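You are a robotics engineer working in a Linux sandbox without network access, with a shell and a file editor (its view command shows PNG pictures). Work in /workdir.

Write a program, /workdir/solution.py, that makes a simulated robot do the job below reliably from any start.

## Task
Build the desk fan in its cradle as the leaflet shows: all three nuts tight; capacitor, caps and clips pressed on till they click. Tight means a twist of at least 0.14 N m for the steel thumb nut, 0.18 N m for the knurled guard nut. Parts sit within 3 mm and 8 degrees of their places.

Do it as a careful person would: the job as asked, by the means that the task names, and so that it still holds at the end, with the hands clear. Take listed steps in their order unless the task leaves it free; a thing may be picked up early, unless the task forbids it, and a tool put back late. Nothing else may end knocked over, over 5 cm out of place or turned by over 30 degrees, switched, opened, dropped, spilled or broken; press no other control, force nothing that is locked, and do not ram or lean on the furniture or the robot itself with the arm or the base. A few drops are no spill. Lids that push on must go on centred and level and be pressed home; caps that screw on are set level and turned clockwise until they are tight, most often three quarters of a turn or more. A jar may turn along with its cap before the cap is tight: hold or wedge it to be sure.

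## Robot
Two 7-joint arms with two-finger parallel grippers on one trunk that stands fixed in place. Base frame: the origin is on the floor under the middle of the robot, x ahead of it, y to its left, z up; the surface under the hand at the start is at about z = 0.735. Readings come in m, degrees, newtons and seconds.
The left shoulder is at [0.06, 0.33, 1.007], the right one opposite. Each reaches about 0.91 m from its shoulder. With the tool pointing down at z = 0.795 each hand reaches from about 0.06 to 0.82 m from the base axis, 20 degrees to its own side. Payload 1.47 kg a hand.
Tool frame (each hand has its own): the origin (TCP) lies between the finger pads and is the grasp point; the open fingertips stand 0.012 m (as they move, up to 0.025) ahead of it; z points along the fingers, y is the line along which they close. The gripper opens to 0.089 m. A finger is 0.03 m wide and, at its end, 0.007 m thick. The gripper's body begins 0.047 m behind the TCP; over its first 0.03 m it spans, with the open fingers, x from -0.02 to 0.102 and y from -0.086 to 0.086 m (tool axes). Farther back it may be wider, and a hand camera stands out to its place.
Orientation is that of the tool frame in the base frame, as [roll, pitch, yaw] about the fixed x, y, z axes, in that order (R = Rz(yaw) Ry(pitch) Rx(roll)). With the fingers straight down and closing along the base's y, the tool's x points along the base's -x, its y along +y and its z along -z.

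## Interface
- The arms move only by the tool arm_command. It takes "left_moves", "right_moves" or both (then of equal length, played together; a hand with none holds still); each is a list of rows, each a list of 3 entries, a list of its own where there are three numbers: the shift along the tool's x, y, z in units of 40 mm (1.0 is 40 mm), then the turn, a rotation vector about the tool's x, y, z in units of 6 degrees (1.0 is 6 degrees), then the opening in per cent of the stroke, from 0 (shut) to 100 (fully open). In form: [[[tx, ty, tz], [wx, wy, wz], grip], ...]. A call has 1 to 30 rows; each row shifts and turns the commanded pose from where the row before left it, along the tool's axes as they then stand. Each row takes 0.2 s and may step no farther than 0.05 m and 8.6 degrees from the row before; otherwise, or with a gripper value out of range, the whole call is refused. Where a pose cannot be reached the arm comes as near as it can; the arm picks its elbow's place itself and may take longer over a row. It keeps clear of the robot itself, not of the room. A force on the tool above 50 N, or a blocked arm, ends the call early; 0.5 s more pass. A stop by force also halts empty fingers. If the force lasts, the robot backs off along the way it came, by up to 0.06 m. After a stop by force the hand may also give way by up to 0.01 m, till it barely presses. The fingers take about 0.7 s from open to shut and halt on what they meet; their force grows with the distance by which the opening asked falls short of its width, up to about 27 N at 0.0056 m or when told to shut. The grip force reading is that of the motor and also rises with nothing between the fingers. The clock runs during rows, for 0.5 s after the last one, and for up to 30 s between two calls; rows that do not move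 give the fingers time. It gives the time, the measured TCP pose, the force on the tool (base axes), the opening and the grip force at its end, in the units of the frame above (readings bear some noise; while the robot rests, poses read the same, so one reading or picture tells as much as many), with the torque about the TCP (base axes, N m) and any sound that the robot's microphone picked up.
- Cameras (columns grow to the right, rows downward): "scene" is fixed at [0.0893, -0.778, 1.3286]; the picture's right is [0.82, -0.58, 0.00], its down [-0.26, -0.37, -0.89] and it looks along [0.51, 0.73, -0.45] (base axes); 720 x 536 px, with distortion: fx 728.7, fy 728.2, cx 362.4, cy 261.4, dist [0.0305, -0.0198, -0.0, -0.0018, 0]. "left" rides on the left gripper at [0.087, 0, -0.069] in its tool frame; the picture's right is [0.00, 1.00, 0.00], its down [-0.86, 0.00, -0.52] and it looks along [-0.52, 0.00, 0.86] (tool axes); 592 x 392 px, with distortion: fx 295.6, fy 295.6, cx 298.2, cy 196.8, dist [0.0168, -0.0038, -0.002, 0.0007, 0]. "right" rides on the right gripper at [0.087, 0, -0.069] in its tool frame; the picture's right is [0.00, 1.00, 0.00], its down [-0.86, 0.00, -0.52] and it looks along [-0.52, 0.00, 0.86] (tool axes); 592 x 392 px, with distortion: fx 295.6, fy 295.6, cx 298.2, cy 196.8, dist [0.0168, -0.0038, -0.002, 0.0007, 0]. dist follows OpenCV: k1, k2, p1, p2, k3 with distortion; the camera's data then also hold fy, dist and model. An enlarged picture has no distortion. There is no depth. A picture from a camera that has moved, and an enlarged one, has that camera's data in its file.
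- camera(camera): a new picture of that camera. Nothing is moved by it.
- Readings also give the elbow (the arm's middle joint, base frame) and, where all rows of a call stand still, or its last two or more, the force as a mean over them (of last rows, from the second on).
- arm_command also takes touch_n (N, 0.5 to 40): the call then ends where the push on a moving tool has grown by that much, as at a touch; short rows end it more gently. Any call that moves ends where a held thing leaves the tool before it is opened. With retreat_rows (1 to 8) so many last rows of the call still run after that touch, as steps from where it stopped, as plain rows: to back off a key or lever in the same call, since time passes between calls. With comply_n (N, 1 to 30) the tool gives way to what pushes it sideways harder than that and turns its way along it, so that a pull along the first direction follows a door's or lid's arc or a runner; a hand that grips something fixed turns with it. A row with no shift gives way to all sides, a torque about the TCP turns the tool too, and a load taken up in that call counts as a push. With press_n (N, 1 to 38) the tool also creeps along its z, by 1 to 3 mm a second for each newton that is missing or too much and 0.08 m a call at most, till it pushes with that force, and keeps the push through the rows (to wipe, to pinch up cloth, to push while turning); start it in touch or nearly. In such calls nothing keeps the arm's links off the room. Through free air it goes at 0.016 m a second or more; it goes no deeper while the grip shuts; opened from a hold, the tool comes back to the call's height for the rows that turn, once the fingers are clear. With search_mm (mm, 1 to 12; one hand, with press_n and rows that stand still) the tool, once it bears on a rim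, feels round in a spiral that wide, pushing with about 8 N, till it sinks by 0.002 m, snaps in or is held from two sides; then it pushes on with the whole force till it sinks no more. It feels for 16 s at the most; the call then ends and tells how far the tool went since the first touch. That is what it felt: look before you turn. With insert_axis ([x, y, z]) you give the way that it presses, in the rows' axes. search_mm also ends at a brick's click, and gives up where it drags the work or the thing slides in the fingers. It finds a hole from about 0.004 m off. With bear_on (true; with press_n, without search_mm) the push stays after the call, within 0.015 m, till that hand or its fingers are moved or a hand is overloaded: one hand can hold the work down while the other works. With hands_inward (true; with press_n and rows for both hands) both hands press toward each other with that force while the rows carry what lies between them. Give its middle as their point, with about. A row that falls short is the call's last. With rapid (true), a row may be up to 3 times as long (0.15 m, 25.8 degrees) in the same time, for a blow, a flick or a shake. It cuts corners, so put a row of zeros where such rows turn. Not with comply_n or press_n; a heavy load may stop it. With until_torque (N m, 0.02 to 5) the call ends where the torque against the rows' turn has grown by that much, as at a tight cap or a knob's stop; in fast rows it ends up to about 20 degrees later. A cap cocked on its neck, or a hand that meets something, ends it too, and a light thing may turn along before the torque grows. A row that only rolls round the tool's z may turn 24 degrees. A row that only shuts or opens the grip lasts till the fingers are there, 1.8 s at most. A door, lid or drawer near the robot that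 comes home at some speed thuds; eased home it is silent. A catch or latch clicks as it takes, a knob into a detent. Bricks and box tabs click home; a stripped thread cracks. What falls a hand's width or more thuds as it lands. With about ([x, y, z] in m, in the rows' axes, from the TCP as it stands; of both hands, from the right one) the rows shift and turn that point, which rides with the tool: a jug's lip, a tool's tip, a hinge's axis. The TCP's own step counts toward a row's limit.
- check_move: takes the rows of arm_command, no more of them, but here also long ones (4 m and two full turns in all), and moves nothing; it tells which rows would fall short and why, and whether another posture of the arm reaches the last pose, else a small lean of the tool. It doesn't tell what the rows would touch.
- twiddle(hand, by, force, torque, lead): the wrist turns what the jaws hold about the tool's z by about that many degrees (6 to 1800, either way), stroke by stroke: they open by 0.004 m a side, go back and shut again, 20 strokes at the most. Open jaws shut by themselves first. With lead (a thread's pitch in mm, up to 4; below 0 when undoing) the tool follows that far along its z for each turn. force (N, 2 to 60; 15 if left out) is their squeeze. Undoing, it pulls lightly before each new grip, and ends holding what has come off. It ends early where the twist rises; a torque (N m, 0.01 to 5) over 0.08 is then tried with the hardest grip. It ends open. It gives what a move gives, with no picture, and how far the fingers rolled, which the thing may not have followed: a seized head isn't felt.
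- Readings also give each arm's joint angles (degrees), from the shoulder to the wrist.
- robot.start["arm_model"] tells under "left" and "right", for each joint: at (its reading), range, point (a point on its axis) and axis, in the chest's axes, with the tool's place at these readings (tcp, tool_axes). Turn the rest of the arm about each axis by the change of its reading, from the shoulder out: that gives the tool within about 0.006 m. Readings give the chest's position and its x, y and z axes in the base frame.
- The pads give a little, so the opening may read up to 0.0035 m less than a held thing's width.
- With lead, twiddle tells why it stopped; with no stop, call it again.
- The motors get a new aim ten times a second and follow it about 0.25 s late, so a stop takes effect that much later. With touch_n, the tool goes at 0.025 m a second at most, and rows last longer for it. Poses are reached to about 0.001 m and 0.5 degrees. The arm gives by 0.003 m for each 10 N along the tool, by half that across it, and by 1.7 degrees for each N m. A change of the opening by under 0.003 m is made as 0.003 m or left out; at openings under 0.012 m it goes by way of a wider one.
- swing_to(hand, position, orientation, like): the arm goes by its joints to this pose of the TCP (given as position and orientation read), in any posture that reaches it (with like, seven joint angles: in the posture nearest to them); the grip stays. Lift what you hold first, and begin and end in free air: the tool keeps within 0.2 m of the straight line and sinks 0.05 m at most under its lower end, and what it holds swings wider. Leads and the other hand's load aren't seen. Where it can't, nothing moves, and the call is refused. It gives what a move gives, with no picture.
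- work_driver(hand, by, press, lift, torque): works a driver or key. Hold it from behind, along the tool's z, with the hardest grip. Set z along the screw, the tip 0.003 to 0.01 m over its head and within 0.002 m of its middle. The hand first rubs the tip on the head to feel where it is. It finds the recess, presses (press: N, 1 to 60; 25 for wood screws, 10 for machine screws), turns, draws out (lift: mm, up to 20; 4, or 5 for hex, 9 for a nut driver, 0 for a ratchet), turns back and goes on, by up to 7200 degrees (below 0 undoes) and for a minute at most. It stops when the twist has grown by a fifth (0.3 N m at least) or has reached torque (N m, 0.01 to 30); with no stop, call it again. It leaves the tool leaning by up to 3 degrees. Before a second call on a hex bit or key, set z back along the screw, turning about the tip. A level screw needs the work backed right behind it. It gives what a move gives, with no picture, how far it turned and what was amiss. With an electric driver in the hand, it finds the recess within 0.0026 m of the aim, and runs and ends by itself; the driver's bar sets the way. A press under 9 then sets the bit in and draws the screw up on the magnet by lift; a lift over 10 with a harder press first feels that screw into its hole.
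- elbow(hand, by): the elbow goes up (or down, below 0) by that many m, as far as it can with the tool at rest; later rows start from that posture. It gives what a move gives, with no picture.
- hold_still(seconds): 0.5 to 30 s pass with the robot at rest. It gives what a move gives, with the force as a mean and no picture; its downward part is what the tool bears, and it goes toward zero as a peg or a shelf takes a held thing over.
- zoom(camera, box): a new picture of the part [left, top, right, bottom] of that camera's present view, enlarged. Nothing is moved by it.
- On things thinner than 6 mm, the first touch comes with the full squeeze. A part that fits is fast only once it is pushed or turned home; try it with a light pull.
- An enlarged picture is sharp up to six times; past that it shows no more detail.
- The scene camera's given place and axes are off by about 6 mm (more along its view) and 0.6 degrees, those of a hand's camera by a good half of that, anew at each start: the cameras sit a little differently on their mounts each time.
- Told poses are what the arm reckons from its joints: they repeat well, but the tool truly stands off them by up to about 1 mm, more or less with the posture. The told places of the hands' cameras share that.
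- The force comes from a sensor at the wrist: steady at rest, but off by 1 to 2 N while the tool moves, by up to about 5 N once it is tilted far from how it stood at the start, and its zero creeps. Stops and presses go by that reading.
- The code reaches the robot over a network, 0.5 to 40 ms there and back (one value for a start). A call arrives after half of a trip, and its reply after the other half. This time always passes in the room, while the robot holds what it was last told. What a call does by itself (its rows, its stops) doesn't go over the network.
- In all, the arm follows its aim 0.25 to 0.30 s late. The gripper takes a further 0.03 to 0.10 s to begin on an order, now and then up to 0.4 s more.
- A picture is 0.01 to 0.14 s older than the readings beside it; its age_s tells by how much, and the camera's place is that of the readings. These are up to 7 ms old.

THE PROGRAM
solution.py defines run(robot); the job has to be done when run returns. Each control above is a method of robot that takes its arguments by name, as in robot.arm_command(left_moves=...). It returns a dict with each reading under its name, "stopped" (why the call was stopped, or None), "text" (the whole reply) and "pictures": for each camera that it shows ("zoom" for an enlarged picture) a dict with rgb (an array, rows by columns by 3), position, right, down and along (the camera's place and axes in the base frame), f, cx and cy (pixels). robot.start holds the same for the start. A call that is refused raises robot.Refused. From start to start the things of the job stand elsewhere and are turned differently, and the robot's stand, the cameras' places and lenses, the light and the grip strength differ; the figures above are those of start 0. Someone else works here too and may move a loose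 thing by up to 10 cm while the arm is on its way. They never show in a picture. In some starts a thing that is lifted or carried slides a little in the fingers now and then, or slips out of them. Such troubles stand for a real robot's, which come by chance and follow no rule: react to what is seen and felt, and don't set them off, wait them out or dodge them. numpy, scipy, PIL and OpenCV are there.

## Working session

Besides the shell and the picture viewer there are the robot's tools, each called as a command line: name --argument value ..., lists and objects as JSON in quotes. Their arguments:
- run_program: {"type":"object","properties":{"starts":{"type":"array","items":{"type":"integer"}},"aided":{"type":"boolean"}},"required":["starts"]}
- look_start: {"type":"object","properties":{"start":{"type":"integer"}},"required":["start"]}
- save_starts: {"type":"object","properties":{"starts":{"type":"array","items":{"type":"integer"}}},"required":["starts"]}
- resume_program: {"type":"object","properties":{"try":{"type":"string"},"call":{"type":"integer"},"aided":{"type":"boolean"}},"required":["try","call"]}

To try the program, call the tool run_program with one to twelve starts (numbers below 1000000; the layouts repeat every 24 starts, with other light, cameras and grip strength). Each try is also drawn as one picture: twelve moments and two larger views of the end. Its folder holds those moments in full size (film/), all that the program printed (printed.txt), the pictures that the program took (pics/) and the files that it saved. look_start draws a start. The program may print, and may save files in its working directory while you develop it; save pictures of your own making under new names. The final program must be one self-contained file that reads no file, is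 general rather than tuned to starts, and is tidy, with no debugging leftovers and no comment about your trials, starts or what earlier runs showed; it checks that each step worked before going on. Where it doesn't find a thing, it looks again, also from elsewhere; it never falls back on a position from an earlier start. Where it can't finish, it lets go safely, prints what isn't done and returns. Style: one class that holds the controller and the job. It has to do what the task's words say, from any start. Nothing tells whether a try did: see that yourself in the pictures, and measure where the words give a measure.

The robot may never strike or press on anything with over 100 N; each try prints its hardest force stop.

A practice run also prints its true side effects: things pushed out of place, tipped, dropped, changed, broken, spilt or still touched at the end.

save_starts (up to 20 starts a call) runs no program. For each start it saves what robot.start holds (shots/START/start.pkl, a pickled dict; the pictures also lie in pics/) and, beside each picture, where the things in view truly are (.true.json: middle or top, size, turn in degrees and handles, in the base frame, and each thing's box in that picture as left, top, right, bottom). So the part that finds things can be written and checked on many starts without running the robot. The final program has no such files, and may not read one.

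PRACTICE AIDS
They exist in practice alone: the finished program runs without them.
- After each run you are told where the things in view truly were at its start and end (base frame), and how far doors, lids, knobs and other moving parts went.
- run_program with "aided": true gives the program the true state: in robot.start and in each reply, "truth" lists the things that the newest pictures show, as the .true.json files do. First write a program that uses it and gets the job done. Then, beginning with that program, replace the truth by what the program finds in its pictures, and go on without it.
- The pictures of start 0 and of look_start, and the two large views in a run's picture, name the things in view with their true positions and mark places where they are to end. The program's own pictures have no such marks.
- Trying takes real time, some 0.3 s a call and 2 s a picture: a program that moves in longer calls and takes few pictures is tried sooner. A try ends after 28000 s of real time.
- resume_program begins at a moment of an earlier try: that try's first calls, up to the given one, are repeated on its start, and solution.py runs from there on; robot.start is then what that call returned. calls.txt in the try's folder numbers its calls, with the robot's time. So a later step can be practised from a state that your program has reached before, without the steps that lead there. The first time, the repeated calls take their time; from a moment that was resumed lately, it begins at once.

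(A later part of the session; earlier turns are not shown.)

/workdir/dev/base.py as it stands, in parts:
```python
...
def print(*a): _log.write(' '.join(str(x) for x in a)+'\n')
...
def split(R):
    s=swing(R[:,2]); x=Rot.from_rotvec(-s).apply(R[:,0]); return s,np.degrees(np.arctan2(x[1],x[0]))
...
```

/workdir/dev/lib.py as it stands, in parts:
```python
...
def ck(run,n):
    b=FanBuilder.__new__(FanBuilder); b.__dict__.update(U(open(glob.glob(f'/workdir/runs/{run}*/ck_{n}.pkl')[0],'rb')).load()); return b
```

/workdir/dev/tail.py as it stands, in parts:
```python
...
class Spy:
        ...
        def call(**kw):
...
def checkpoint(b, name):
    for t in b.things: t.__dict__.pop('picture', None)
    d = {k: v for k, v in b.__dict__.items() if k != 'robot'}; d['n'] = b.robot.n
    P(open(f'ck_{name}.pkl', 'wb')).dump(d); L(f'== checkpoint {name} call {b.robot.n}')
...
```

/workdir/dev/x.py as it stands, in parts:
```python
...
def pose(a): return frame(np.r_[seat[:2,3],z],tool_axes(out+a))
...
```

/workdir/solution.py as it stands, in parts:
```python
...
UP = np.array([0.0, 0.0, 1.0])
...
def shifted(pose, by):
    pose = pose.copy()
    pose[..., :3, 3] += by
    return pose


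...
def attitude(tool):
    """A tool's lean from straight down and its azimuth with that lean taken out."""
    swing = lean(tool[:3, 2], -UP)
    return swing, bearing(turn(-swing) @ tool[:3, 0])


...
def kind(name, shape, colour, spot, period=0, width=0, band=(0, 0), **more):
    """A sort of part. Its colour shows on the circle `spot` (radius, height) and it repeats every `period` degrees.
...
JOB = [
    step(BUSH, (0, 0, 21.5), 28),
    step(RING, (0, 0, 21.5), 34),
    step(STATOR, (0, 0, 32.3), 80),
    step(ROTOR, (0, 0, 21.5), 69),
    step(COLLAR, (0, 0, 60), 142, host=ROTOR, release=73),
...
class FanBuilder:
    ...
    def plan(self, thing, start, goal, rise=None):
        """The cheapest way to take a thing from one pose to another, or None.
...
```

```bash
cd /workdir; cat src/i_job*; cat dev/tail.py; cat dev/lib.py dev/ed.py dev/ls dev/lg
```

```text
    # ------------------------------------------------------------ taking and placing

    def others(self, thing):
        return [other for other in self.things
                if other is not thing and np.linalg.norm((other.pose - thing.pose)[:3, 3]) < 0.22]

    def seated(self, kind):
        return next(thing for thing in self.things if thing.kind is kind and thing.seated)

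    def refit(self, pictures, thing, freedom, reach, **options):
        """Measures a thing anew, close to where it was; tells whether the pictures show it there."""
        others = self.others(thing)
        pose, support = fit(pictures, thing.kind.shape, thing.pose, freedom, reach, others, **options)
        shown = support > 0.42 - 0.15 * colour_share(pictures, thing.kind, pose, others)
        if shown:
            thing.pose = pose
        return shown

    def take(self, thing, plan):
        """Picks a thing up as planned, after a close look at it."""
        hand, kind = plan.hand, thing.kind
        self.take_turn(hand)
        self.opening[hand] = min(plan.opening + 0.02, STROKE)
        self.travel(hand, shifted(thing.pose @ plan.grip, 0.06 * UP))
        level = [3, 3, 0.5, 0, 0, 3 * (kind.period > 0 or slant(thing.pose) > 45)]
        if not self.refit([self.look_at(hand, kind, thing.pose)], thing, level, 4):
            raise RuntimeError(f"the {kind.name} is not where it was")
        self.opening[hand] = plan.opening
        self.move(hand, shifted(thing.pose @ plan.grip, 0.018 * UP), step=0.012)
        self.aim[hand] = self.tool[hand]
        if self.move(hand, thing.pose @ plan.grip, step=0.005, touch_n=6):
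            raise RuntimeError(f"the fingers met something on the way to the {kind.name}")
        if not self.refit([self.look_at(hand, kind, thing.pose)], thing, level, 1.5):
            raise RuntimeError(f"the {kind.name} is not between the fingers")
        self.play(hand, [0.0])
        thing.held, thing.width, thing.support = inverse(self.tool[hand]) @ thing.pose, self.width(hand), 0.5
        if not -4.5 * MM < thing.width - kind.width < 2 * MM:
            raise RuntimeError(f"the fingers did not close on the {kind.name}")
        self.load[hand] = thing
        self.move(hand, shifted(self.aim[hand], 0.02 * UP), step=0.007, rest=1)
        self.weigh_up(hand)

    def weigh_up(self, hand):
        """Measures how the load sits in the fingers."""
        thing = self.load[hand]
        if self.width(hand) < thing.width - 2 * MM:
            raise RuntimeError(f"the {thing.kind.name} has slipped out of the fingers")
        picture = self.look_at(hand, thing.kind, self.tool[hand] @ thing.held)
        tool = picture.tool
        thing.pose = tool @ thing.held
        axes, pivot = tool[:3, :3], apply(tool, (0, 0, 0.02))
        pose, support = fit([picture], thing.kind.shape, thing.pose, [0.6, 1, 0.6, 0.7, 1.5, 1], 2, axes=axes, pivot=pivot)
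        if support < min(thing.support - 0.1, 0.45):
            for x, z, pitch in product((0, -4 * MM, 4 * MM), (0, 5 * MM), (0, -10, 10)):
                start = shifted(turned(thing.pose, pitch * axes[:, 1], pivot), axes @ (x, 0, z))
                trial = fit([picture], thing.kind.shape, start, [2, 1, 3, 2, 6, 5], 5, axes=axes, pivot=pivot)
                if trial[1] > support + 0.03:
                    pose, support = trial
                if support > thing.support - 0.05:
                    break
        if support > 0.25:
            thing.pose, thing.held, thing.support = pose, inverse(tool) @ pose, support

    def tool_for(self, hand, goal):
        """The tool pose that brings the load to a pose."""
        return goal @ inverse(self.load[hand].held)

    def height(self, hand):
        """How high the base of the load is above the bench."""
        return (self.tool[hand] @ self.load[hand].held)[2, 3] - self.table

    def let_go(self, hand, opening):
        thing = self.load[hand]
        thing.pose = self.tool[hand] @ thing.held
        self.play(hand, [opening])
        self.load[hand] = None

    def relay(self, thing, plan):
        """Sets the load down on the bench."""
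        hand = plan.hand
        self.travel(hand, shifted(self.tool_for(hand, plan.goal), 0.012 * UP))
        self.weigh_up(hand)
        self.move(hand, shifted(self.tool_for(hand, plan.goal), -1 * MM * UP), step=0.003, touch_n=3)
        self.let_go(hand, plan.opening)
        thing.pose[2, 3] -= apply(thing.pose, thing.kind.shape.skin)[:, 2].min() - self.table
        self.move(hand, shifted(self.aim[hand], 0.06 * UP), step=0.015)

    def sight(self, hand, step, goal):
        """The goal as this camera has it from here, measured on the part that carries the peg or hole."""
        host = self.seated(step.host)
        mouth = np.r_[goal[:2, 3], self.table + step.entry]
        picture = self.look(hand, mouth, max(step.kind.shape.radius + 0.015, 0.045))
        pose, support = fit([picture], host.kind.shape, host.pose, [1, 1, 0.4, 0, 0, 0.3], 2, self.others(host))
        return pose @ inverse(host.pose) @ goal if support > 0.25 else goal

    def insert(self, step, plan):
        """Brings the load over its peg or hole and lowers it to its seat."""
        hand = plan.hand

        def at(height):
            return self.tool_for(hand, shifted(goal, (self.table + height - goal[2, 3]) * UP))

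        def down(start):
            heights = np.linspace(start, step.release - 3 * MM, int((start - step.release) / 0.004) + 3)
            self.play(hand, [at(height) for height in heights[1:]], touch_n=6)

        def home():
            return self.height(hand) < step.release + 1.5 * MM

        goal = plan.goal
        self.travel(hand, at(step.entry + 0.014))
        for _ in range(3):
            self.weigh_up(hand)
            goal = self.sight(hand, step, plan.goal)
            self.move(hand, at(step.entry + 0.011))
            if not self.move(hand, at(step.entry + 4 * MM), step=2 * MM, touch_n=5):
                self.aim[hand] = self.tool[hand]
                down(step.entry + 4 * MM)
            if not home():
                self.play(hand, [self.aim[hand]] * 2, press_n=8, search_mm=3)
            if home():
                return self.height(hand)
            self.move(hand, shifted(self.aim[hand], (step.entry + 0.014 - self.height(hand)) * UP), step=0.008)
        raise RuntimeError(f"the {step.kind.name} would not go home")

    def twist(self, hand):
        """The torque against a clockwise turn of the upright tool."""
        return self.reading[hand + "_ft_torque"][2]

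    def screw(self, step, hand):
        """Turns a nut down in strokes of the wrist that keep the fingers' links off the rotor's shaft."""
        kind, seat = step.kind, self.cradle.pose @ step.seat
        grips = [seat @ frame((kind.band[0] + tip_reach(kind.width)) * UP, tool_axes(side)) for side in (0, 180)]
        middle = min(grips, key=lambda grip: abs(wrist_turn(self.shoulder[hand], grip)))
        stroke = [middle @ upright((0, 0, t * 0.8 * MM), t * 120) for t in np.linspace(-0.5, 0.5, 7)]
        opening = kind.width + 5 * MM
        self.play(hand, [opening] + self.line(hand, self.aim[hand], stroke[3], step=0.005) + stroke[2::-1])
        self.aim[hand] = shifted(self.aim[hand], (self.tool[hand] - self.aim[hand])[:3, 3] / 2)
        self.play(hand, [stroke[0], 0.0])
        for _ in range(30):
            slack = self.twist(hand)
            if self.play(hand, stroke[1:], until_torque=1.3 * step.finish):
                for _ in range(6):
                    self.play(hand, [self.aim[hand] @ upright((0, 0, 0), 2.5)] * 2)
                    if self.twist(hand) - slack > 1.4 * step.finish:
                        return
            back = [pose for pose in stroke[::-1] if rotation_vector(inverse(self.aim[hand]) @ pose)[2] < 0]
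            self.play(hand, [opening, *back, stroke[0], 0.0])
        raise RuntimeError(f"the {kind.name} does not get tight")

    def fasten(self, step, hand):
        if step.finish == "click":
            self.play(hand, [self.aim[hand]] * 8, press_n=30)
        elif step.finish:
            self.screw(step, hand)

    def do(self, step):
        kind = step.kind
        seat = self.cradle.pose @ step.seat
        goal = shifted(seat, (step.release - step.seat[2, 3]) * UP)
        rise = step.entry - step.release + 0.008
        for _ in range(3):
            loose = [thing for thing in self.things if thing.kind is kind and not thing.seated]
            plans = [(self.plan(thing, thing.pose, goal, rise), thing) for thing in loose]
            plans = [entry for entry in plans if entry[0]]
            if plans:
                break
            thing = loose[0]
            plan = self.plan_relay(thing, goal, rise)
            self.take(thing, plan)
            self.relay(thing, plan)
        plan, thing = min(plans, key=lambda entry: entry[0].cost)
        self.take(thing, plan)
        self.insert(step, plan)
        hand = plan.hand
        self.fasten(step, hand)
        self.let_go(hand, plan.opening)
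        self.move(hand, shifted(self.aim[hand], 0.05 * UP), step=0.015, rest=1)
        thing.pose, thing.seated = shifted(plan.goal, (step.seat[2, 3] - step.release) * UP), True
        if not self.refit([self.look_at(hand, kind, thing.pose)], thing, [0.3, 0.3, 3, 2, 2, 1], 3, pivot=thing.pose[:3, 3]):
            print("not seen", kind.name)

    def recover(self):
        hand = self.working
        self.load[hand] = None
        self.move(hand, shifted(self.aim[hand], 0.06 * UP), step=0.015)
        self.opening[hand] = STROKE
        self.take_stock(self.survey(VIEWS[0]))

    def fit_part(self, step):
        for attempt in range(2):
            try:
                return self.do(step)
            except RuntimeError as setback:
                print(setback)
                if attempt or self.load[self.working]: raise
                self.recover()


# ======== dev tail
import pickle, json, os, time, traceback
np.set_printoptions(precision=1, suppress=True, linewidth=200)
_log = open('log.txt', 'w', buffering=1)
def L(*a): _log.write(' '.join(f'{x:.2f}' if isinstance(x, float) else str(x) for x in a) + '\n')
_K = {k.name: k for k in LOOSE + [CRADLE]}
class Spy:
    def __init__(s, r, n=0): s.r, s.n, s.start, s.Refused = r, n, r.start, r.Refused
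    def __getattr__(s, name):
        def call(**kw):
            s.n += 1
            out = getattr(s.r, name)(**kw)
            if name not in ('zoom', 'camera', 'check_move'):
                h = kw.get('hand') or ('left' if 'left_moves' in kw else 'right')
                opt = {k: v for k, v in kw.items() if k not in ('left_moves', 'right_moves', 'like', 'position', 'orientation', 'hand')}
                extra = {k: v for k, v in out.items() if k not in ('text', 'pictures', 'truth', 'clock', 'stopped', 'chest position', 'chest axes') and not k.startswith(('left', 'right', 'stopped'))}
                L(f'    #{s.n}', name[:5], h[0], len(kw.get(h + '_moves', [])), opt or '', 't', out['clock'], np.array(out[h + '_position']) * 1000, 'F', out[h + '_contact_force'], 'T', out[h + '_ft_torque'][2], 'az', round(out[h + '_orientation'][2]), 'w', round(out[h + '_width'] * 1000, 1), out[h + '_gripper_force'], (out['stopped'] or '').replace('it sank and bears again, or is held from two sides', 'SANK').replace('the force on the tool changed by as much as was asked', 'TOUCH').split('; the commanded')[0], extra or '')
                if name == 'twiddle' or 'click' in out['text'] or 'sound' in out['text']: L('      ', ' | '.join(x for x in out['text'].split('\n') if not x.startswith(('left_', 'right_', 'chest', 'clock'))))
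            return out
        return call
class P(pickle.Pickler):
    def persistent_id(s, o): return o.name if isinstance(o, Record) and hasattr(o, 'spot') else None
class U(pickle.Unpickler):
    def persistent_load(s, n): return _K[n]
def checkpoint(b, name):
    for t in b.things: t.__dict__.pop('picture', None)
    d = {k: v for k, v in b.__dict__.items() if k != 'robot'}; d['n'] = b.robot.n
    P(open(f'ck_{name}.pkl', 'wb')).dump(d); L(f'== checkpoint {name} call {b.robot.n}')
_fit, _count, _B = fit, [0], [None]
def fit(pictures, shape, pose, freedom, reach=3.0, others=(), **kw):
    out, sup = _fit(pictures, shape, pose, freedom, reach, others, **kw)
    if traceback.extract_stack()[-2].name != 'find' and (reach != 5 or sup > 0.45):
        ax = kw.get('axes', np.eye(3)); kind = next((k for k in _K.values() if k.shape is shape), None); _count[0] += 1
        pv = apply(inverse(pose), kw['pivot']) if kw.get('pivot') is not None else shape.middle
        rel = apply(inverse(_B[0].cradle.pose), out[:3, 3]) * 1000
        L(f'  fit{_count[0]}', traceback.extract_stack()[-2].name, kind and kind.name, 'sup', float(sup), 'col', float(colour_share(pictures, kind, out, others)) if kind else '', 'd', (apply(out, pv) - apply(pose, pv)) @ ax * 1000, rotation_vector(out @ inverse(pose)) @ ax, 'at', rel, 'slant', float(slant(out)))
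        p = pictures[-1]; im = p.rgb[:, :, ::-1].astype('u1').copy()
        for u in outline(p, shape, out, others)[1]: cv2.circle(im, tuple(int(a * 16) for a in u), 14, (255, 0, 255), -1, cv2.LINE_AA, 4)
        cv2.imwrite(f'f{_count[0]:03d}.jpg', im)
        P(open(f'f{_count[0]:03d}.pkl', 'wb')).dump(dict(pic={k: (v.astype('u1') if k == 'rgb' else v) for k, v in p.__dict__.items() if k not in ('tone', 'slopes', 'masks')}, kind=kind, pose=pose, out=out, others=[Record(kind=o.kind, pose=o.pose) for o in others], cradle=_B[0].cradle.pose))
    return out, sup
def _wrap(name, show):
    f = getattr(FanBuilder, name)
    def g(self, *a, **k):
        t0 = time.time(); out = f(self, *a, **k); L(' ', name, f'{time.time() - t0:.0f}s', *show(self, a, out)); return out
    setattr(FanBuilder, name, g)
_wrap('plan', lambda b, a, o: [a[0].kind.name, o and (o.hand, round(o.cost, 1), o.way.tilt, o.way.offset, o.way.floor * 1000, 'open', round(o.opening * 1000), 'az', round(attitude(a[1] @ o.grip)[1]), round(attitude(o.goal @ o.grip)[1]))])
_wrap('insert', lambda b, a, o: ['height', o and o * 1000])
_wrap('calibrate', lambda b, a, o: [a[0], o[:3, 3] * 1000, float(bearing(o[:3, 0])), b.mount[a[0]][:3, 3] * 1000, rotation_vector(b.mount[a[0]]).round(2).tolist()])
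_wrap('take_stock', lambda b, a, o: ['; '.join(f'{t.kind.name} {t.score:.2f} {(t.pose[:2, 3] * 1000).round()} {slant(t.pose):.0f}' for t in b.things if not t.seated)])
def run(robot):
    cfg = json.load(open('/workdir/dev/cfg.json'))
    if cfg.get('ck'):
        d = U(open(cfg['ck'], 'rb')).load(); b = FanBuilder.__new__(FanBuilder); n = d.pop('n'); b.__dict__.update(d); b.robot = Spy(robot, n); b.tool = {}; b.note(robot.start if 'left_position' in robot.start else b.reading)
    else: b = FanBuilder(Spy(robot))
    _B[0] = b
    try:
        if not cfg.get('ck'): b.get_bearings(); checkpoint(b, 0)
        for i in range(cfg.get('first', 0), cfg.get('last', len(JOB))):
            L('STEP', i, JOB[i].kind.name); b.fit_part(JOB[i]); checkpoint(b, i + 1)
        if cfg.get('extra'): exec(open(cfg['extra']).read(), dict(globals(), b=b))
    except Exception:
        L(traceback.format_exc()); print(traceback.format_exc()[-300:])
import glob,pickle,json,sys,time
open('/tmp/all.py','w').write(_src:=''.join(open(f).read() for f in sorted(glob.glob('/workdir/src/*.py')))); exec(compile(_src,'/tmp/all.py','exec'))
np.set_printoptions(precision=2,suppress=True,linewidth=170)
NAMES={'bronze bush':BUSH,'oil wick ring':RING,'motor stator':STATOR,'motor rotor':ROTOR,'thrust collar':COLLAR,'spacer sleeve':SLEEVE,'motor end bell':BELL,'rear fan guard':REAR_GUARD,'fan propeller':PROPELLER,'front fan guard':FRONT_GUARD,'steel thumb nut':NUT,'motor capacitor':CAPACITOR,'knurled guard nut':GUARD_NUT,'spinner cap':SPINNER}
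def truth(s):
    T={}
    for f in glob.glob(f'/workdir/shots/{s%24}/pics/*.true.json'):
        for t in json.load(open(f))['things']: T[(t['name'],tuple(t['centre']))]=t
    return list(T.values())
def survey(s): return [develop(p,p['hand'],p['tool'],STROKE) for p in pickle.load(open(f'/workdir/runs/008_start{s}/survey.pkl','rb'))]
def draw(p,items,name,k=1):
    im=cv2.resize(p.rgb[:,:,::-1].astype('u1'),None,fx=k,fy=k,interpolation=cv2.INTER_CUBIC)
    for shape,pose in items:
        for u in outline(p,shape,pose)[1]: cv2.circle(im,tuple(int(((a+.5)*k-.5)*16) for a in u),12,(255,0,255),-1,cv2.LINE_AA,4)
    cv2.imwrite(name,im)
def old(f):
    d=pickle.load(open(f[:-4]+'.pkl','rb')); d['rgb']=cv2.imread(f)[:,:,::-1]; h=f[-6]
    p=develop(d,h,frame(*d['tool']),d['width']); c={'l':[0.02,-1.13,-3.76,.24,.18,.17],'r':[-4.0,1.68,-2.71,-.37,.06,.14]}[h]
    p.pose=p.told@frame(np.array(c[:3])*MM,turn(c[3:])); return p
def olds(*pats): return [old(f) for p in pats for f in sorted(glob.glob(f'/workdir/runs/006_start1/{p}.png'))]
def climb(P,build,x,steps=(2,1,.5,.25),fix=()):
    """coordinate search on edge support; build(x)->(shape,pose)"""
    def sc(x,s):
        sh,T=build(Record(**x)); w=[]
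        for p in P:
            _,u,n=outline(p,sh,T)
            if len(u)>3: w.append(nearest_edges(p,u,n,max(1,s*0.6*scale(p,T[:3,3])))[1])
        return np.concatenate(w).mean()
    for s in steps:
        b=sc(x,s)
        for it in range(6):
            moved=False
            for k in x:
                if k in fix: continue
                for d in (s,-s):
                    y={**x,k:x[k]+d}; v=sc(y,s)
                    if v>b+1e-4: x,b,moved=y,v,True; break
            if not moved: break
    print(round(b,2),', '.join(f'{k}={v:.1f}' for k,v in x.items())); return x
def crop(p,k,T,name,z=3):
    draw(p,[(k.shape,T)],'/tmp/t.png',z); im=cv2.imread('/tmp/t.png'); u=(project(p,apply(T,k.shape.middle))*z).astype(int)
    im=cv2.copyMakeBorder(im,400,400,400,400,0); cv2.imwrite(name,im[u[1]+175:u[1]+625,u[0]+175:u[0]+625])
KINDS={k.name:k for k in LOOSE+[CRADLE]}
def fake(s,upto=None):
    b=FanBuilder(Record(start=pickle.load(open(f'/workdir/shots/{s}/start.pkl','rb'))))
    b.things=[Record(kind=KINDS[n],pose=T,seated=n=='cradle') for n,T in pickle.load(open(f'/workdir/dev/things{s}.pkl','rb'))]; b.cradle=b.things[0]; return b
class U(pickle.Unpickler):
    def persistent_load(s,n): return KINDS[n]
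def loadfit(run,n):
    d=Record(**U(open(glob.glob(f'/workdir/runs/{run}*/f{n:03d}.pkl')[0],'rb')).load()); p=d.pic=Record(**d.pic)
    p.rgb=p.rgb.astype('f4'); p.tone=cv2.GaussianBlur(16*np.sqrt(p.rgb+4),(0,0),1.0); p.slopes=None; p.masks={}; return d
def ck(run,n):
    b=FanBuilder.__new__(FanBuilder); b.__dict__.update(U(open(glob.glob(f'/workdir/runs/{run}*/ck_{n}.pkl')[0],'rb')).load()); return b
def sub(p,a,b):
    p='/workdir/'+(p if '/' in p else __import__('glob').glob(f'src/{p}_*',root_dir='/workdir')[0]); s=open(p).read(); assert a in s,(p,a); open(p,'w').write(s.replace(a,b))
def cut(p,a,z,b):
    p='/workdir/'+(p if '/' in p else __import__('glob').glob(f'src/{p}_*',root_dir='/workdir')[0]); s=open(p).read(); i=s.index(a); j=s.index(z,i+1) if z else len(s); open(p,'w').write(s[:i]+b+s[j:])
#!/bin/bash
# short log: no plain moves
d=${2:-$(ls /workdir/runs | tail -1)}; W=${W:-190} /workdir/dev/lg 100000 $d | grep -v 'arm_c . [0-9]*  t.*[0-9]  *$\|swing . 0  t.*[0-9]  *$\|^== check' | sed 's/stopped in row/row/; s/ (left hand)//; s/ (right hand)//; s/the left tool //; s/the right tool //; s/  */ /g; s/\[ /[/g' | tail -${1:-60}
#!/bin/bash
# dev/lg [n lines] [run]
d=${2:-$(ls /workdir/runs | tail -1)}; grep -v '^ *File\|^    [a-z~^]\|^  *[~^]' /workdir/runs/$d/log.txt | sed 's/np.float64//g' | cut -c1-${W:-220} | tail -${1:-40}
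```

View /workdir/leaflet.png

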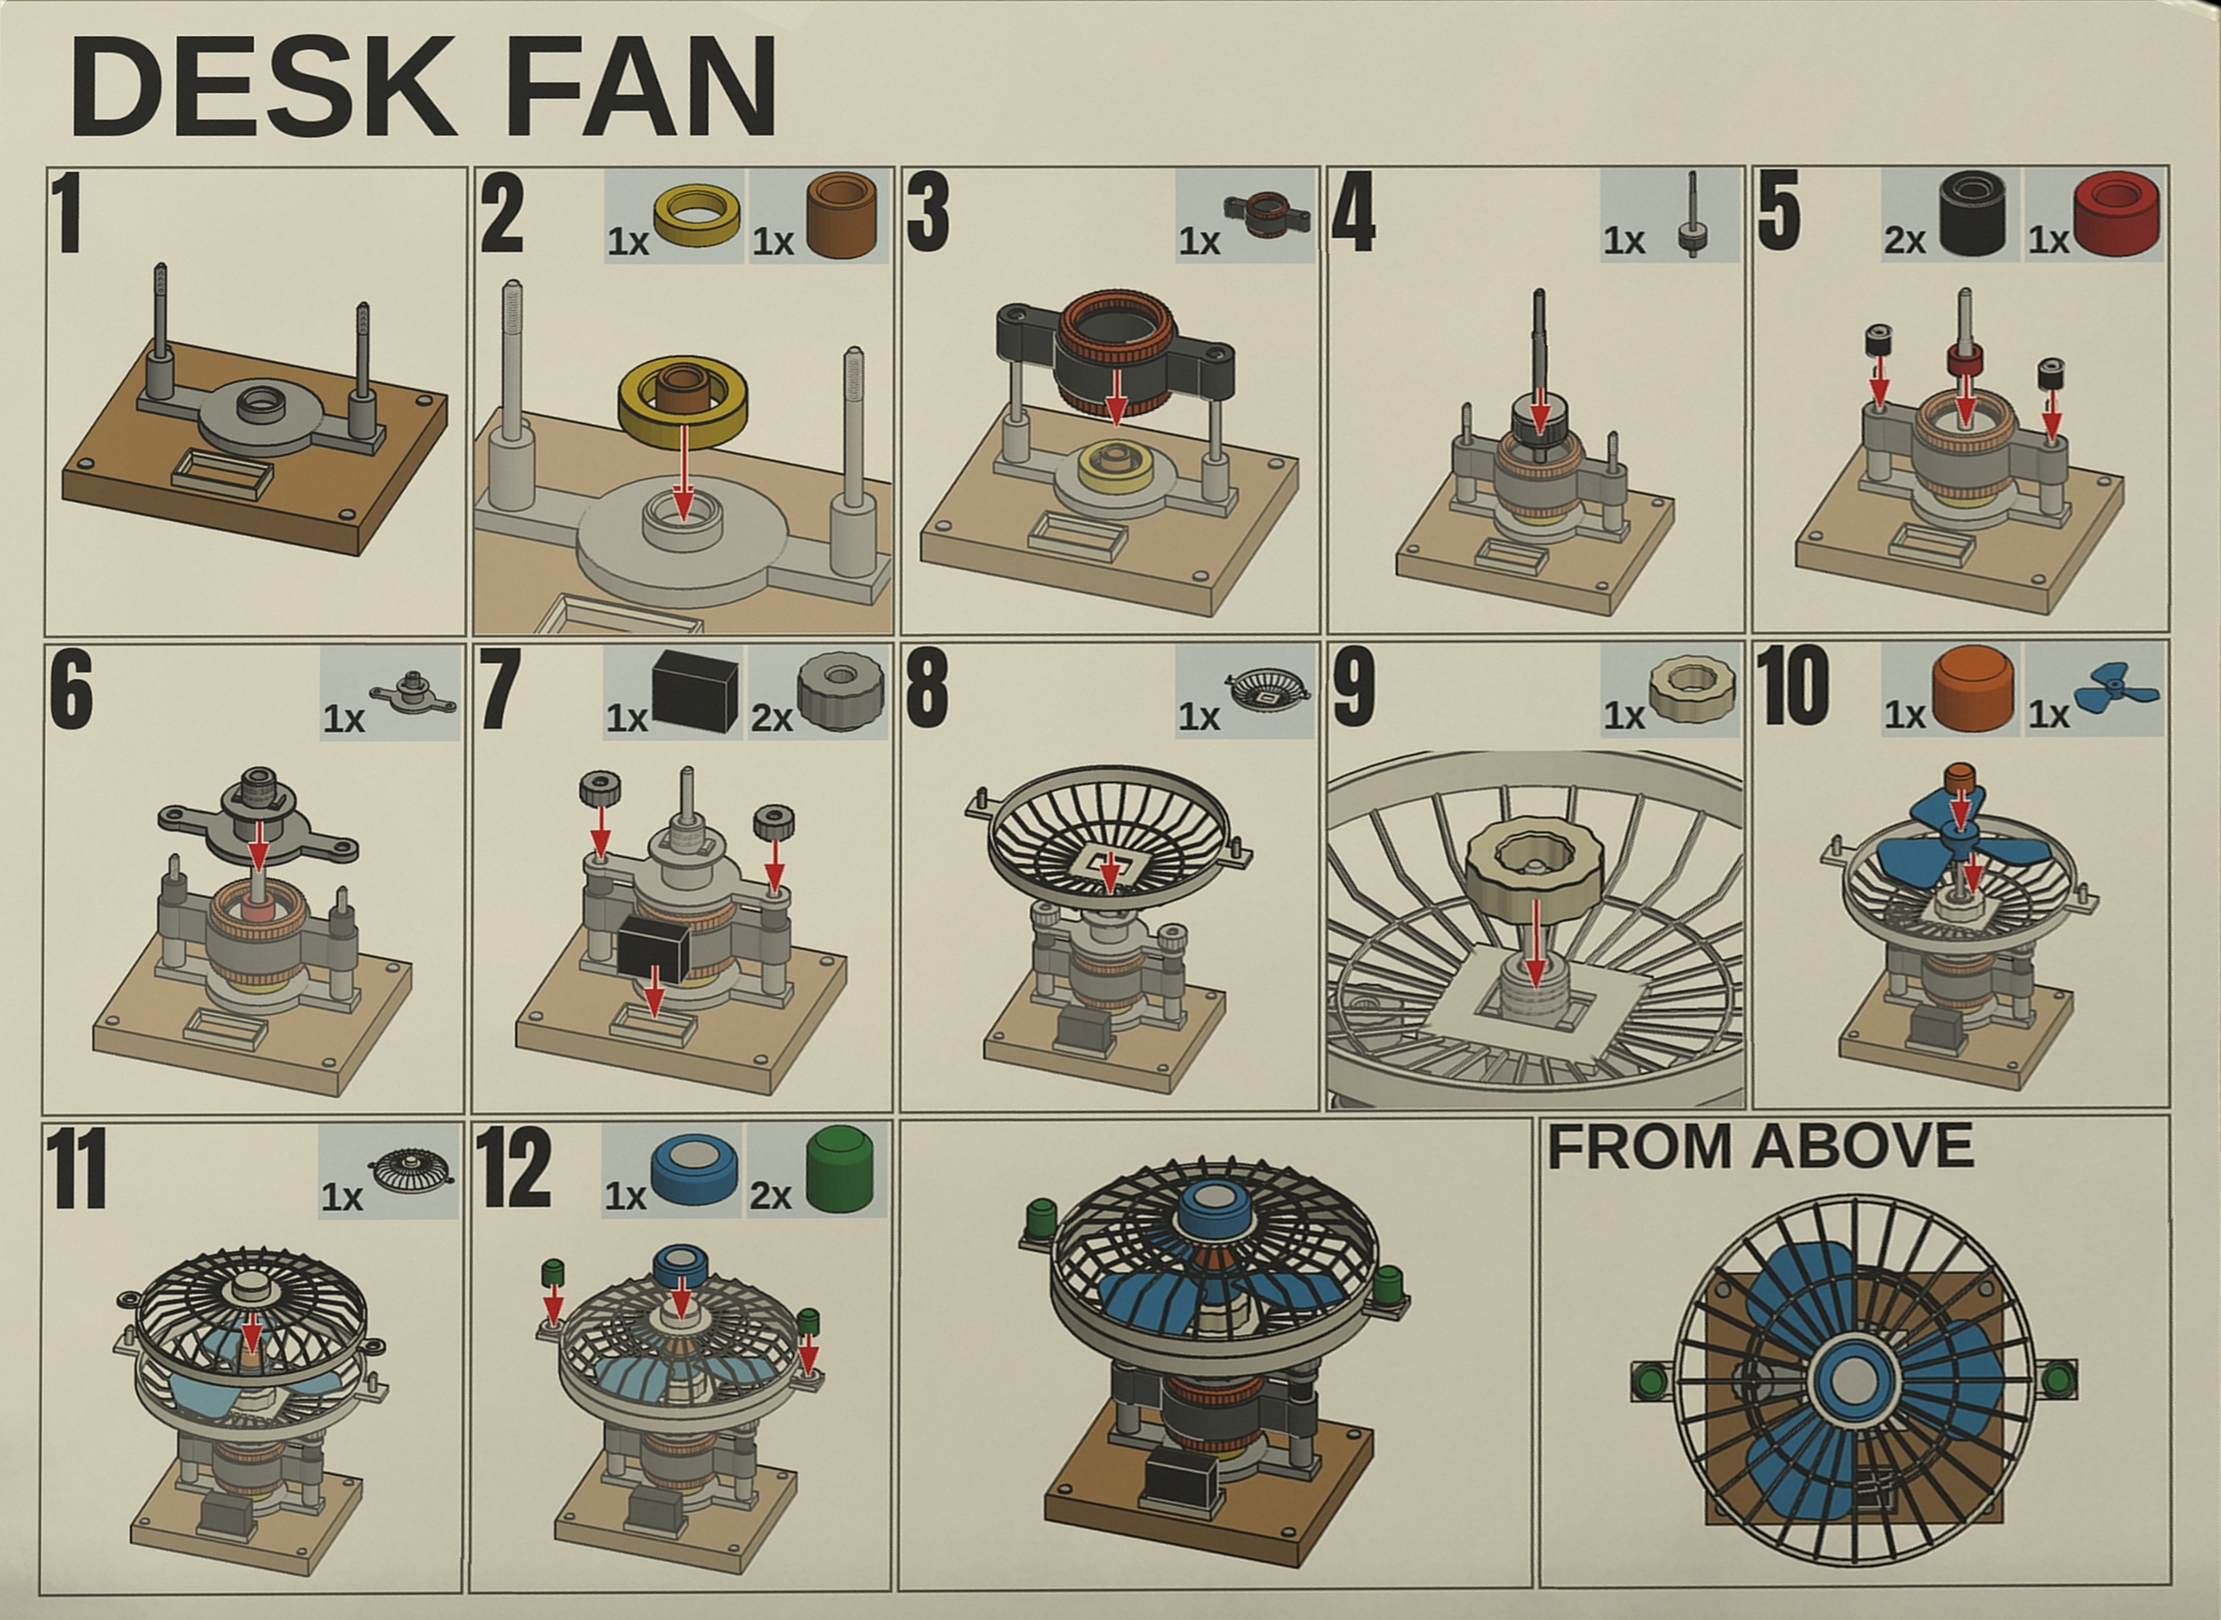

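View /workdir/start0/pics/000_scene.png

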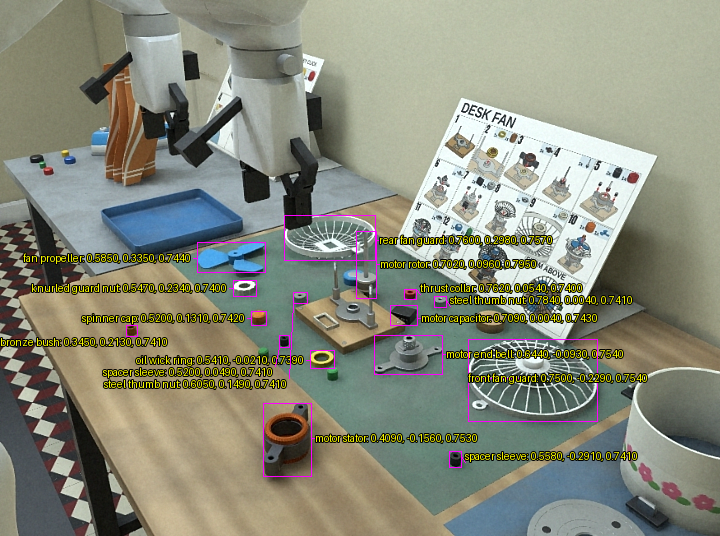

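```bash
cd /workdir; cat > dev/mk <<'E'
#!/bin/bash
# dev/mk [last] [run-dir checkpoint[:first]] [extra]
cd /workdir; cat src/*.py dev/tail.py > solution.py; python3 -m py_compile solution.py || exit 1
python3 - "$@" <<'P'
import sys,json,re
a=sys.argv[1:]; c={}
if a: c['last']=int(a[0])
if len(a)>2:
    k=a[2].split(':')
    c['ck']=f'/workdir/runs/{a[1]}/ck_{k[0]}.pkl'; c['first']=int(k[-1])
    print(re.findall(f'== checkpoint {k[0]} call.*',open(f'/workdir/runs/{a[1]}/log.txt').read()))
if len(a)>3: c['extra']=a[3]
json.dump(c,open('/workdir/dev/cfg.json','w'))
P
E
dev/mk 12 018_start0 10:11; tail -3 runs/018_start0/calls.txt; head -3 runs/018_start0/calls.txt; cat > /tmp/p1.py <<'E'
exec(open('/workdir/dev/lib.py').read())
b=ck('018',10)
for st in JOB[11:]:
    th=[t for t in b.things if t.kind is st.kind and not t.seated][0]
    goal=shifted(b.cradle.pose@st.seat,(st.release-st.seat[2,3])*UP); t0=time.time()
    o=b.plan(th,th.pose,goal,st.entry-st.release+.008)
    print(st.kind.name,th.pose[:2,3],round(time.time()-t0,1),o and (o.hand, round(o.cost, 1), o.way.tilt, o.way.offset, o.way.floor * 1000, 'open', round(o.opening * 1000), 'az', round(attitude(th.pose @ o.grip)[1]), round(attitude(o.goal @ o.grip)[1])))
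    th.pose,th.seated=b.cradle.pose@st.seat,True
print(b.cradle.pose)
E
OMP_NUM_THREADS=1 python3 /tmp/p1.py
```

```text
['== checkpoint 10 call 405']
403 742.7 s arm_command
404 744.3 s arm_command
405 744.4 s zoom
1 3.5 s swing_to
2 6.8 s swing_to
3 8.4 s swing_to
rear guard [0.76 0.3 ] 0.0 ('left', np.float64(1.5), 0, 0, np.float64(21.0), 'open', 15, 'az', 30, 30)
guard nut [0.55 0.23] 0.0 ('left', np.float64(1.3), 0, 0, np.float64(2.5), 'open', 46, 'az', -15, -30)
propeller [0.58 0.35] 0.0 ('left', np.float64(1.9), 0, 0, np.float64(12.8), 'open', 38, 'az', -15, -15)
spinner cap [0.52 0.13] 0.6 ('left', np.float64(3.0), -12, 0, np.float64(3.0), 'open', 32, 'az', 15, -30)
front guard [ 0.75 -0.23] 0.0 ('right', np.float64(3.1), -12, 0, np.float64(29.500000000000004), 'open', 36, 'az', -30, 60)
guard clip [0.48 0.04] 1.0 ('left', np.float64(3.5), 0, -8, np.float64(4.0), 'open', 24, 'az', -45, -90)
guard clip [ 0.53 -0.06] 1.4 ('right', np.float64(3.3), 0, -8, np.float64(4.0), 'open', 24, 'az', -30, 90)
badge cap [0.72 0.16] 1.4 ('left', np.float64(4.5), 12, 0, np.float64(2.5), 'open', 48, 'az', 90, -120)
[[-0.   -1.    0.    0.64]
 [ 1.   -0.   -0.    0.04]
 [ 0.    0.    1.    0.74]
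 [ 0.    0.    0.    1.  ]]
```

```bash
cd /workdir; dev/mk 14 018_start0 10:11
```

```text
['== checkpoint 10 call 405']
```

resume_program --try "018_start0" --call 405

```text
start 0: the program ran to its end; ended at 964 s after 115 calls; force stops 3, the hardest at 60 N; side effects: none; picture: runs/019_start0/film.png
truly, at the start (base frame, m): bronze bush middle [0.345, 0.213, 0.741], turned 150.0 degrees; oil wick ring middle [0.541, -0.021, 0.739], turned 175.0 degrees; motor stator middle [0.409, -0.156, 0.753], turned 39.0 degrees; motor rotor middle [0.702, 0.096, 0.795], turned -148.0 degrees; thrust collar middle [0.762, 0.054, 0.74], turned 48.0 degrees; spacer sleeve middle [0.52, 0.049, 0.741], turned -14.0 degrees; spacer sleeve middle [0.558, -0.291, 0.741], turned 50.0 degrees; motor end bell middle [0.644, -0.093, 0.754], turned 175.0 degrees; rear fan guard middle [0.76, 0.298, 0.757], turned -90.0 degrees; fan propeller middle [0.585, 0.335, 0.744], turned -90.0 degrees; front fan guard middle [0.75, -0.229, 0.754], turned 0.0 degrees; steel thumb nut middle [0.605, 0.149, 0.741], turned -62.0 degrees; steel thumb nut middle [0.784, 0.004, 0.741], turned 4.0 degrees; motor capacitor middle [0.709, 0.004, 0.743], turned -63.0 degrees; knurled guard nut middle [0.547, 0.234, 0.74], turned -88.0 degrees; spinner cap middle [0.52, 0.131, 0.742], turned -53.0 degrees
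truly, at the end (base frame, m): oil wick ring middle [0.64, 0.043, 0.76], turned 83.0 degrees; motor stator middle [0.641, 0.043, 0.785], turned 90.0 degrees; motor rotor middle [0.64, 0.043, 0.817], turned -158.0 degrees; spacer sleeve middle [0.64, -0.005, 0.801], turned 118.0 degrees; motor end bell middle [0.64, 0.043, 0.826], turned 90.0 degrees; rear fan guard middle [0.641, 0.043, 0.853], turned -90.0 degrees; fan propeller middle [0.64, 0.034, 0.857], turned -87.0 degrees; front fan guard middle [0.75, -0.229, 0.754], turned 0.0 degrees; steel thumb nut middle [0.611, 0.138, 0.741], turned 103.0 degrees; steel thumb nut middle [0.64, -0.005, 0.818], turned 2.0 degrees; motor capacitor middle [0.709, 0.004, 0.743], turned -63.0 degrees; knurled guard nut middle [0.64, 0.043, 0.839], turned -117.0 degrees; spinner cap middle [0.52, 0.131, 0.742], turned -53.0 degrees; rim clip middle [0.478, 0.035, 0.743], turned -139.0 degrees; rim clip middle [0.532, -0.064, 0.743], turned 82.0 degrees; guard cap middle [0.717, 0.155, 0.742], turned -176.0 degrees
the right hand did not get where it was sent
```

```bash
cd /workdir; dev/ls 60
```

```text
 #465 arm_c l 4 t 871.60 [545.6 234.3 779. ] F [0.1, 0.4, 0.5] T 0.00 az -15 w 46.00 0.00 {'stops so far': '3, the hardest at 60 N'}
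 #466 arm_c l 4 {'touch_n': 6} t 872.90 [546.4 235.7 761.5] F [-0.1, 0.0, 0.3] T 0.00 az -15 w 46.00 0.10 {'stops so far': '3, the hardest at 60 N'}
 fit8 refit guard nut sup 0.48 col 1.00 d [-0.1 0.1 0.4] [0. 0. -0.] at [192.2 93.9 0.8] slant 0.00
 #468 arm_c l 1 t 874.50 [545.7 235.1 761.5] F [-0.3, 0.2, 0.5] T 0.00 az -15 w 34.80 26.50 {'stops so far': '3, the hardest at 60 N'}
 #469 arm_c l 4 t 875.90 [545.9 235.1 780.9] F [0.0, 0.4, 0.1] T 0.00 az -15 w 34.80 27.60 {'stops so far': '3, the hardest at 60 N'}
 fit9 weigh_up guard nut sup 0.46 col 0.50 d [0.3 0.2 0. ] [0. -0.5 0. ] at [191.8 93.5 20.4] slant 0.54
 #471 arm_c l 18 t 880.20 [639.8 43.3 915.5] F [-0.1, 0.2, 0.1] T 0.01 az -30 w 34.80 27.00 {'stops so far': '3, the hardest at 60 N'}
 fit10 weigh_up guard nut sup 0.41 col 0.00 d [0.1 0. -0.1] [0. -0.2 0. ] at [-0.3 -0.1 155.2] slant 0.25
 fit11 sight cradle sup 0.46 col 0.00 d [-0.3 0.3 0.1] [0. -0. -0.1] at [0.3 0.3 0.1] slant 0.00
 #474 arm_c l 1 t 881.20 [638.7 44. 911.8] F [0.0, 0.1, 0.4] T 0.00 az -30 w 34.80 27.60 {'stops so far': '3, the hardest at 60 N'}
 #475 arm_c l 4 {'touch_n': 5} t 882.60 [639.2 43.9 905.8] F [-0.1, 0.2, 0.4] T 0.00 az -30 w 34.80 26.80 {'stops so far': '3, the hardest at 60 N'}
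 #476 arm_c l 11 {'touch_n': 6} t 885.40 [639.3 44.3 866.6] F [0.7, 0.2, 0.1] T 0.03 az -30 w 34.80 26.80 {'stops so far': '3, the hardest at 60 N'}
 insert 10s height 105.89
 #477 arm_c l 13 t 888.50 [640.9 44.1 861.1] F [0.0, 0.5, 0.5] T 0.00 az -30 w 41.20 0.00 {'stops so far': '3, the hardest at 60 N'}
 #478 arm_c l 2 t 889.70 [640.8 43.4 861.1] F [1.1, 1.7, 1.9] T 0.00 az -30 w 34.80 27.20 {'stops so far': '3, the hardest at 60 N'}
 #479 arm_c l 6 {'until_torque': 0.23399999999999999} t 891.60 [639.9 43.3 860.2] F [-3.1, 2.3, 1.6] T 0.03 az -150 w 34.80 27.00 {'stops so far': '3, the hardest at 60 N'}
 #480 arm_c l 9 t 895.40 [640.7 43.3 860.9] F [0.4, 0.8, 0.5] T 0.01 az -30 w 34.80 26.30 {'stops so far': '3, the hardest at 60 N'}
 #481 arm_c l 6 {'until_torque': 0.23399999999999999} t 897.10 [639.9 43.2 860.1] F [-0.1, 0.9, 0.7] T -0.02 az -150 w 34.80 27.10 {'stops so far': '3, the hardest at 60 N'}
 #482 arm_c l 9 t 900.20 [640.9 43.4 861.3] F [0.6, 1.6, 0.6] T -0.01 az -30 w 34.80 26.60 {'stops so far': '3, the hardest at 60 N'}
 #483 arm_c l 6 {'until_torque': 0.23399999999999999} t 902.00 [639.7 43.3 860.2] F [-2.1, 1.8, 0.5] T 0.03 az -150 w 34.80 27.10 {'stops so far': '3, the hardest at 60 N'}
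 #484 arm_c l 9 t 905.00 [641.1 43.3 860.9] F [0.6, 0.6, 1.2] T 0.03 az -30 w 34.80 27.20 {'stops so far': '3, the hardest at 60 N'}
 #485 arm_c l 6 {'until_torque': 0.23399999999999999} t 906.80 [639.6 43.1 860. ] F [-2.0, 1.4, 0.9] T 0.04 az -151 w 34.80 27.10 {'stops so far': '3, the hardest at 60 N'}
 #486 arm_c l 9 t 909.80 [640.4 43.6 861.1] F [0.8, 1.5, 1.6] T 0.03 az -30 w 34.80 26.80 {'stops so far': '3, the hardest at 60 N'}
 #487 arm_c l 6 {'until_torque': 0.23399999999999999} t 911.60 [640.1 43.4 860.2] F [0.5, 0.4, 0.2] T 0.02 az -150 w 34.80 26.80 {'stops so far': '3, the hardest at 60 N'}
 #488 arm_c l 9 t 914.70 [640.6 43.5 860.7] F [0.2, 1.0, 1.1] T 0.02 az -30 w 34.80 26.60 {'stops so far': '3, the hardest at 60 N'}
 #489 arm_c l 6 {'until_torque': 0.23399999999999999} t 916.50 [640.1 43.3 859.8] F [1.1, -0.1, 0.5] T -0.03 az -150 w 34.80 26.60 {'stops so far': '3, the hardest at 60 N'}
 #490 arm_c l 9 t 919.60 [640.4 43.7 861.2] F [1.5, 1.0, 0.8] T 0.03 az -30 w 34.80 26.60 {'stops so far': '3, the hardest at 60 N'}
 #491 arm_c l 6 {'until_torque': 0.23399999999999999} t 921.40 [639.9 43.4 860.2] F [0.0, 0.7, 0.4] T -0.03 az -150 w 34.80 26.60 {'stops so far': '3, the hardest at 60 N'}
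 #492 arm_c l 9 t 924.40 [640.3 43.7 860.6] F [0.3, 1.7, 0.5] T 0.03 az -30 w 34.80 27.10 {'stops so far': '3, the hardest at 60 N'}
 #493 arm_c l 6 {'until_torque': 0.23399999999999999} t 926.40 [640.2 43.4 859.7] F [0.6, -0.3, 0.4] T -0.01 az -150 w 34.80 27.00 {'stops so far': '3, the hardest at 60 N'}
 #494 arm_c l 9 t 929.40 [640.3 43.6 861.1] F [0.4, 1.2, 0.9] T 0.03 az -30 w 34.80 26.90 {'stops so far': '3, the hardest at 60 N'}
 #495 arm_c l 6 {'until_torque': 0.23399999999999999} t 931.20 [639.8 43.5 860.1] F [1.8, -0.1, 0.6] T 0.05 az -150 w 34.80 27.10 {'stops so far': '3, the hardest at 60 N'}
 #496 arm_c l 9 t 934.30 [640.3 43.7 860.6] F [-0.1, 0.5, 0.4] T 0.04 az -30 w 34.80 27.00 {'stops so far': '3, the hardest at 60 N'}
 #497 arm_c l 6 {'until_torque': 0.23399999999999999} t 935.20 [640. 43.8 860.5] F [0.4, 2.1, 0.2] T -0.28 az -40 w 34.80 26.80 row 2: the torque grew by the amou
 #498 arm_c l 2 t 936.20 [640. 43.8 860.5] F [0.0, 0.5, 0.3] T 0.35 az -41 w 34.80 27.20 {'stops so far': '3, the hardest at 60 N'}
 #499 arm_c l 1 t 937.10 [640. 43.7 860.5] F [-0.1, 0.1, 0.4] T 0.00 az -42 w 46.00 0.10 {'stops so far': '3, the hardest at 60 N'}
 #500 arm_c l 5 t 938.70 [640. 43.6 910.4] F [0.0, 0.2, 0.3] T 0.00 az -42 w 46.00 0.10 {'stops so far': '3, the hardest at 60 N'}
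 fit12 refit guard nut sup 0.39 col 1.00 d [0. 0. 2.1] [0.2 0.2 0. ] at [0. -0. 100.9] slant 0.26
STEP 13 propeller
 plan 0s propeller ('left', (1.6), 0, 0, (12.8), 'open', 38, 'az', -15, -15)
 #502 arm_c l 2 t 939.90 [640.4 43.6 958.7] F [-0.3, 0.2, -0.1] T 0.00 az -42 w 46.00 0.10 {'stops so far': '3, the hardest at 60 N'}
 #503 swing l 0 t 941.00 [640.3 43.2 958.2] F [-0.3, 0.5, 0.0] T 0.00 az -42 w 46.00 0.10 {'stops so far': '3, the hardest at 60 N'}
 #504 arm_c l 20 t 945.80 [584.4 344.7 832.5] F [-0.2, 0.2, 0.5] T 0.00 az -15 w 58.00 0.00 {'stops so far': '3, the hardest at 60 N'}
 fit13 refit propeller sup 0.58 col 1.00 d [-0.7 1. 0.9] [0. 0. 0.1] at [301.8 55.8 1.2] slant 0.00
 #506 arm_c l 4 t 947.30 [583.9 345.1 791.6] F [-0.3, 0.0, 0.3] T 0.00 az -15 w 38.00 0.10 {'stops so far': '3, the hardest at 60 N'}
 #507 arm_c l 4 {'touch_n': 6} t 948.60 [584.6 345.1 773.5] F [-0.1, -0.1, 0.5] T 0.00 az -15 w 38.00 0.10 {'stops so far': '3, the hardest at 60 N'}
 fit14 refit propeller sup 0.51 col 1.00 d [0.4 0.2 0.6] [0. 0. 0.] at [302. 55.5 1.8] slant 0.00
 #509 arm_c l 1 t 949.70 [584.5 345.2 773.5] F [-0.1, -0.1, 0.5] T 0.00 az -15 w 26.80 26.70 {'stops so far': '3, the hardest at 60 N'}
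 #510 arm_c l 4 t 951.10 [584.5 345.4 793.6] F [-0.2, 0.2, 0.1] T 0.00 az -15 w 26.80 26.50 {'stops so far': '3, the hardest at 60 N'}
 fit15 weigh_up propeller sup 0.50 col 1.00 d [0.1 0. -0.1] [-0.1 -0. 0.1] at [302.1 55.4 22. ] slant 0.17
 #512 arm_c l 23 t 956.40 [640.9 43.3 928.7] F [-0.1, 0.2, 0.0] T -0.01 az -15 w 26.80 26.60 {'stops so far': '3, the hardest at 60 N'}
 fit16 weigh_up propeller sup 0.46 col 0.00 d [-0.1 -0. -0. ] [-0. 0.2 -0. ] at [-0.2 -0.6 157.4] slant 0.30
 fit17 sight rotor sup 0.33 col 0.00 d [0.8 -0.1 -0.1] [0. 0. -0.] at [-0. -0.9 20.9] slant 0.77
 #515 arm_c l 1 t 957.40 [640.7 43.5 925.3] F [-0.3, 0.2, 0.3] T 0.00 az -15 w 26.80 27.20 {'stops so far': '3, the hardest at 60 N'}
 #516 arm_c l 4 {'touch_n': 5} t 958.70 [641.3 43.4 918. ] F [-0.3, 0.1, 0.0] T 0.00 az -15 w 26.80 27.10 {'stops so far': '3, the hardest at 60 N'}
 #517 arm_c l 9 {'touch_n': 6} t 961.10 [640.8 43.4 886.3] F [-1.1, 0.5, 2.7] T 0.01 az -15 w 26.80 27.20 {'stops so far': '3, the hardest at 60 N'}
 insert 11s height 114.71
 #518 arm_c l 1 t 962.10 [641.8 42.8 885.3] F [0.1, 0.8, 0.9] T 0.00 az -15 w 38.00 0.00 {'stops so far': '3, the hardest at 60 N'}
 #519 arm_c l 5 t 963.60 [640.9 42.5 934.4] F [0.0, 0.2, 0.3] T 0.00 az -15 w 38.40 0.10 {'stops so far': '3, the hardest at 60 N'}
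 fit18 refit propeller sup 0.48 col 1.00 d [-0.2 0.4 -0.3] [0.9 -0.2 2.4] at [0.4 0.2 115.2] slant 0.94
```

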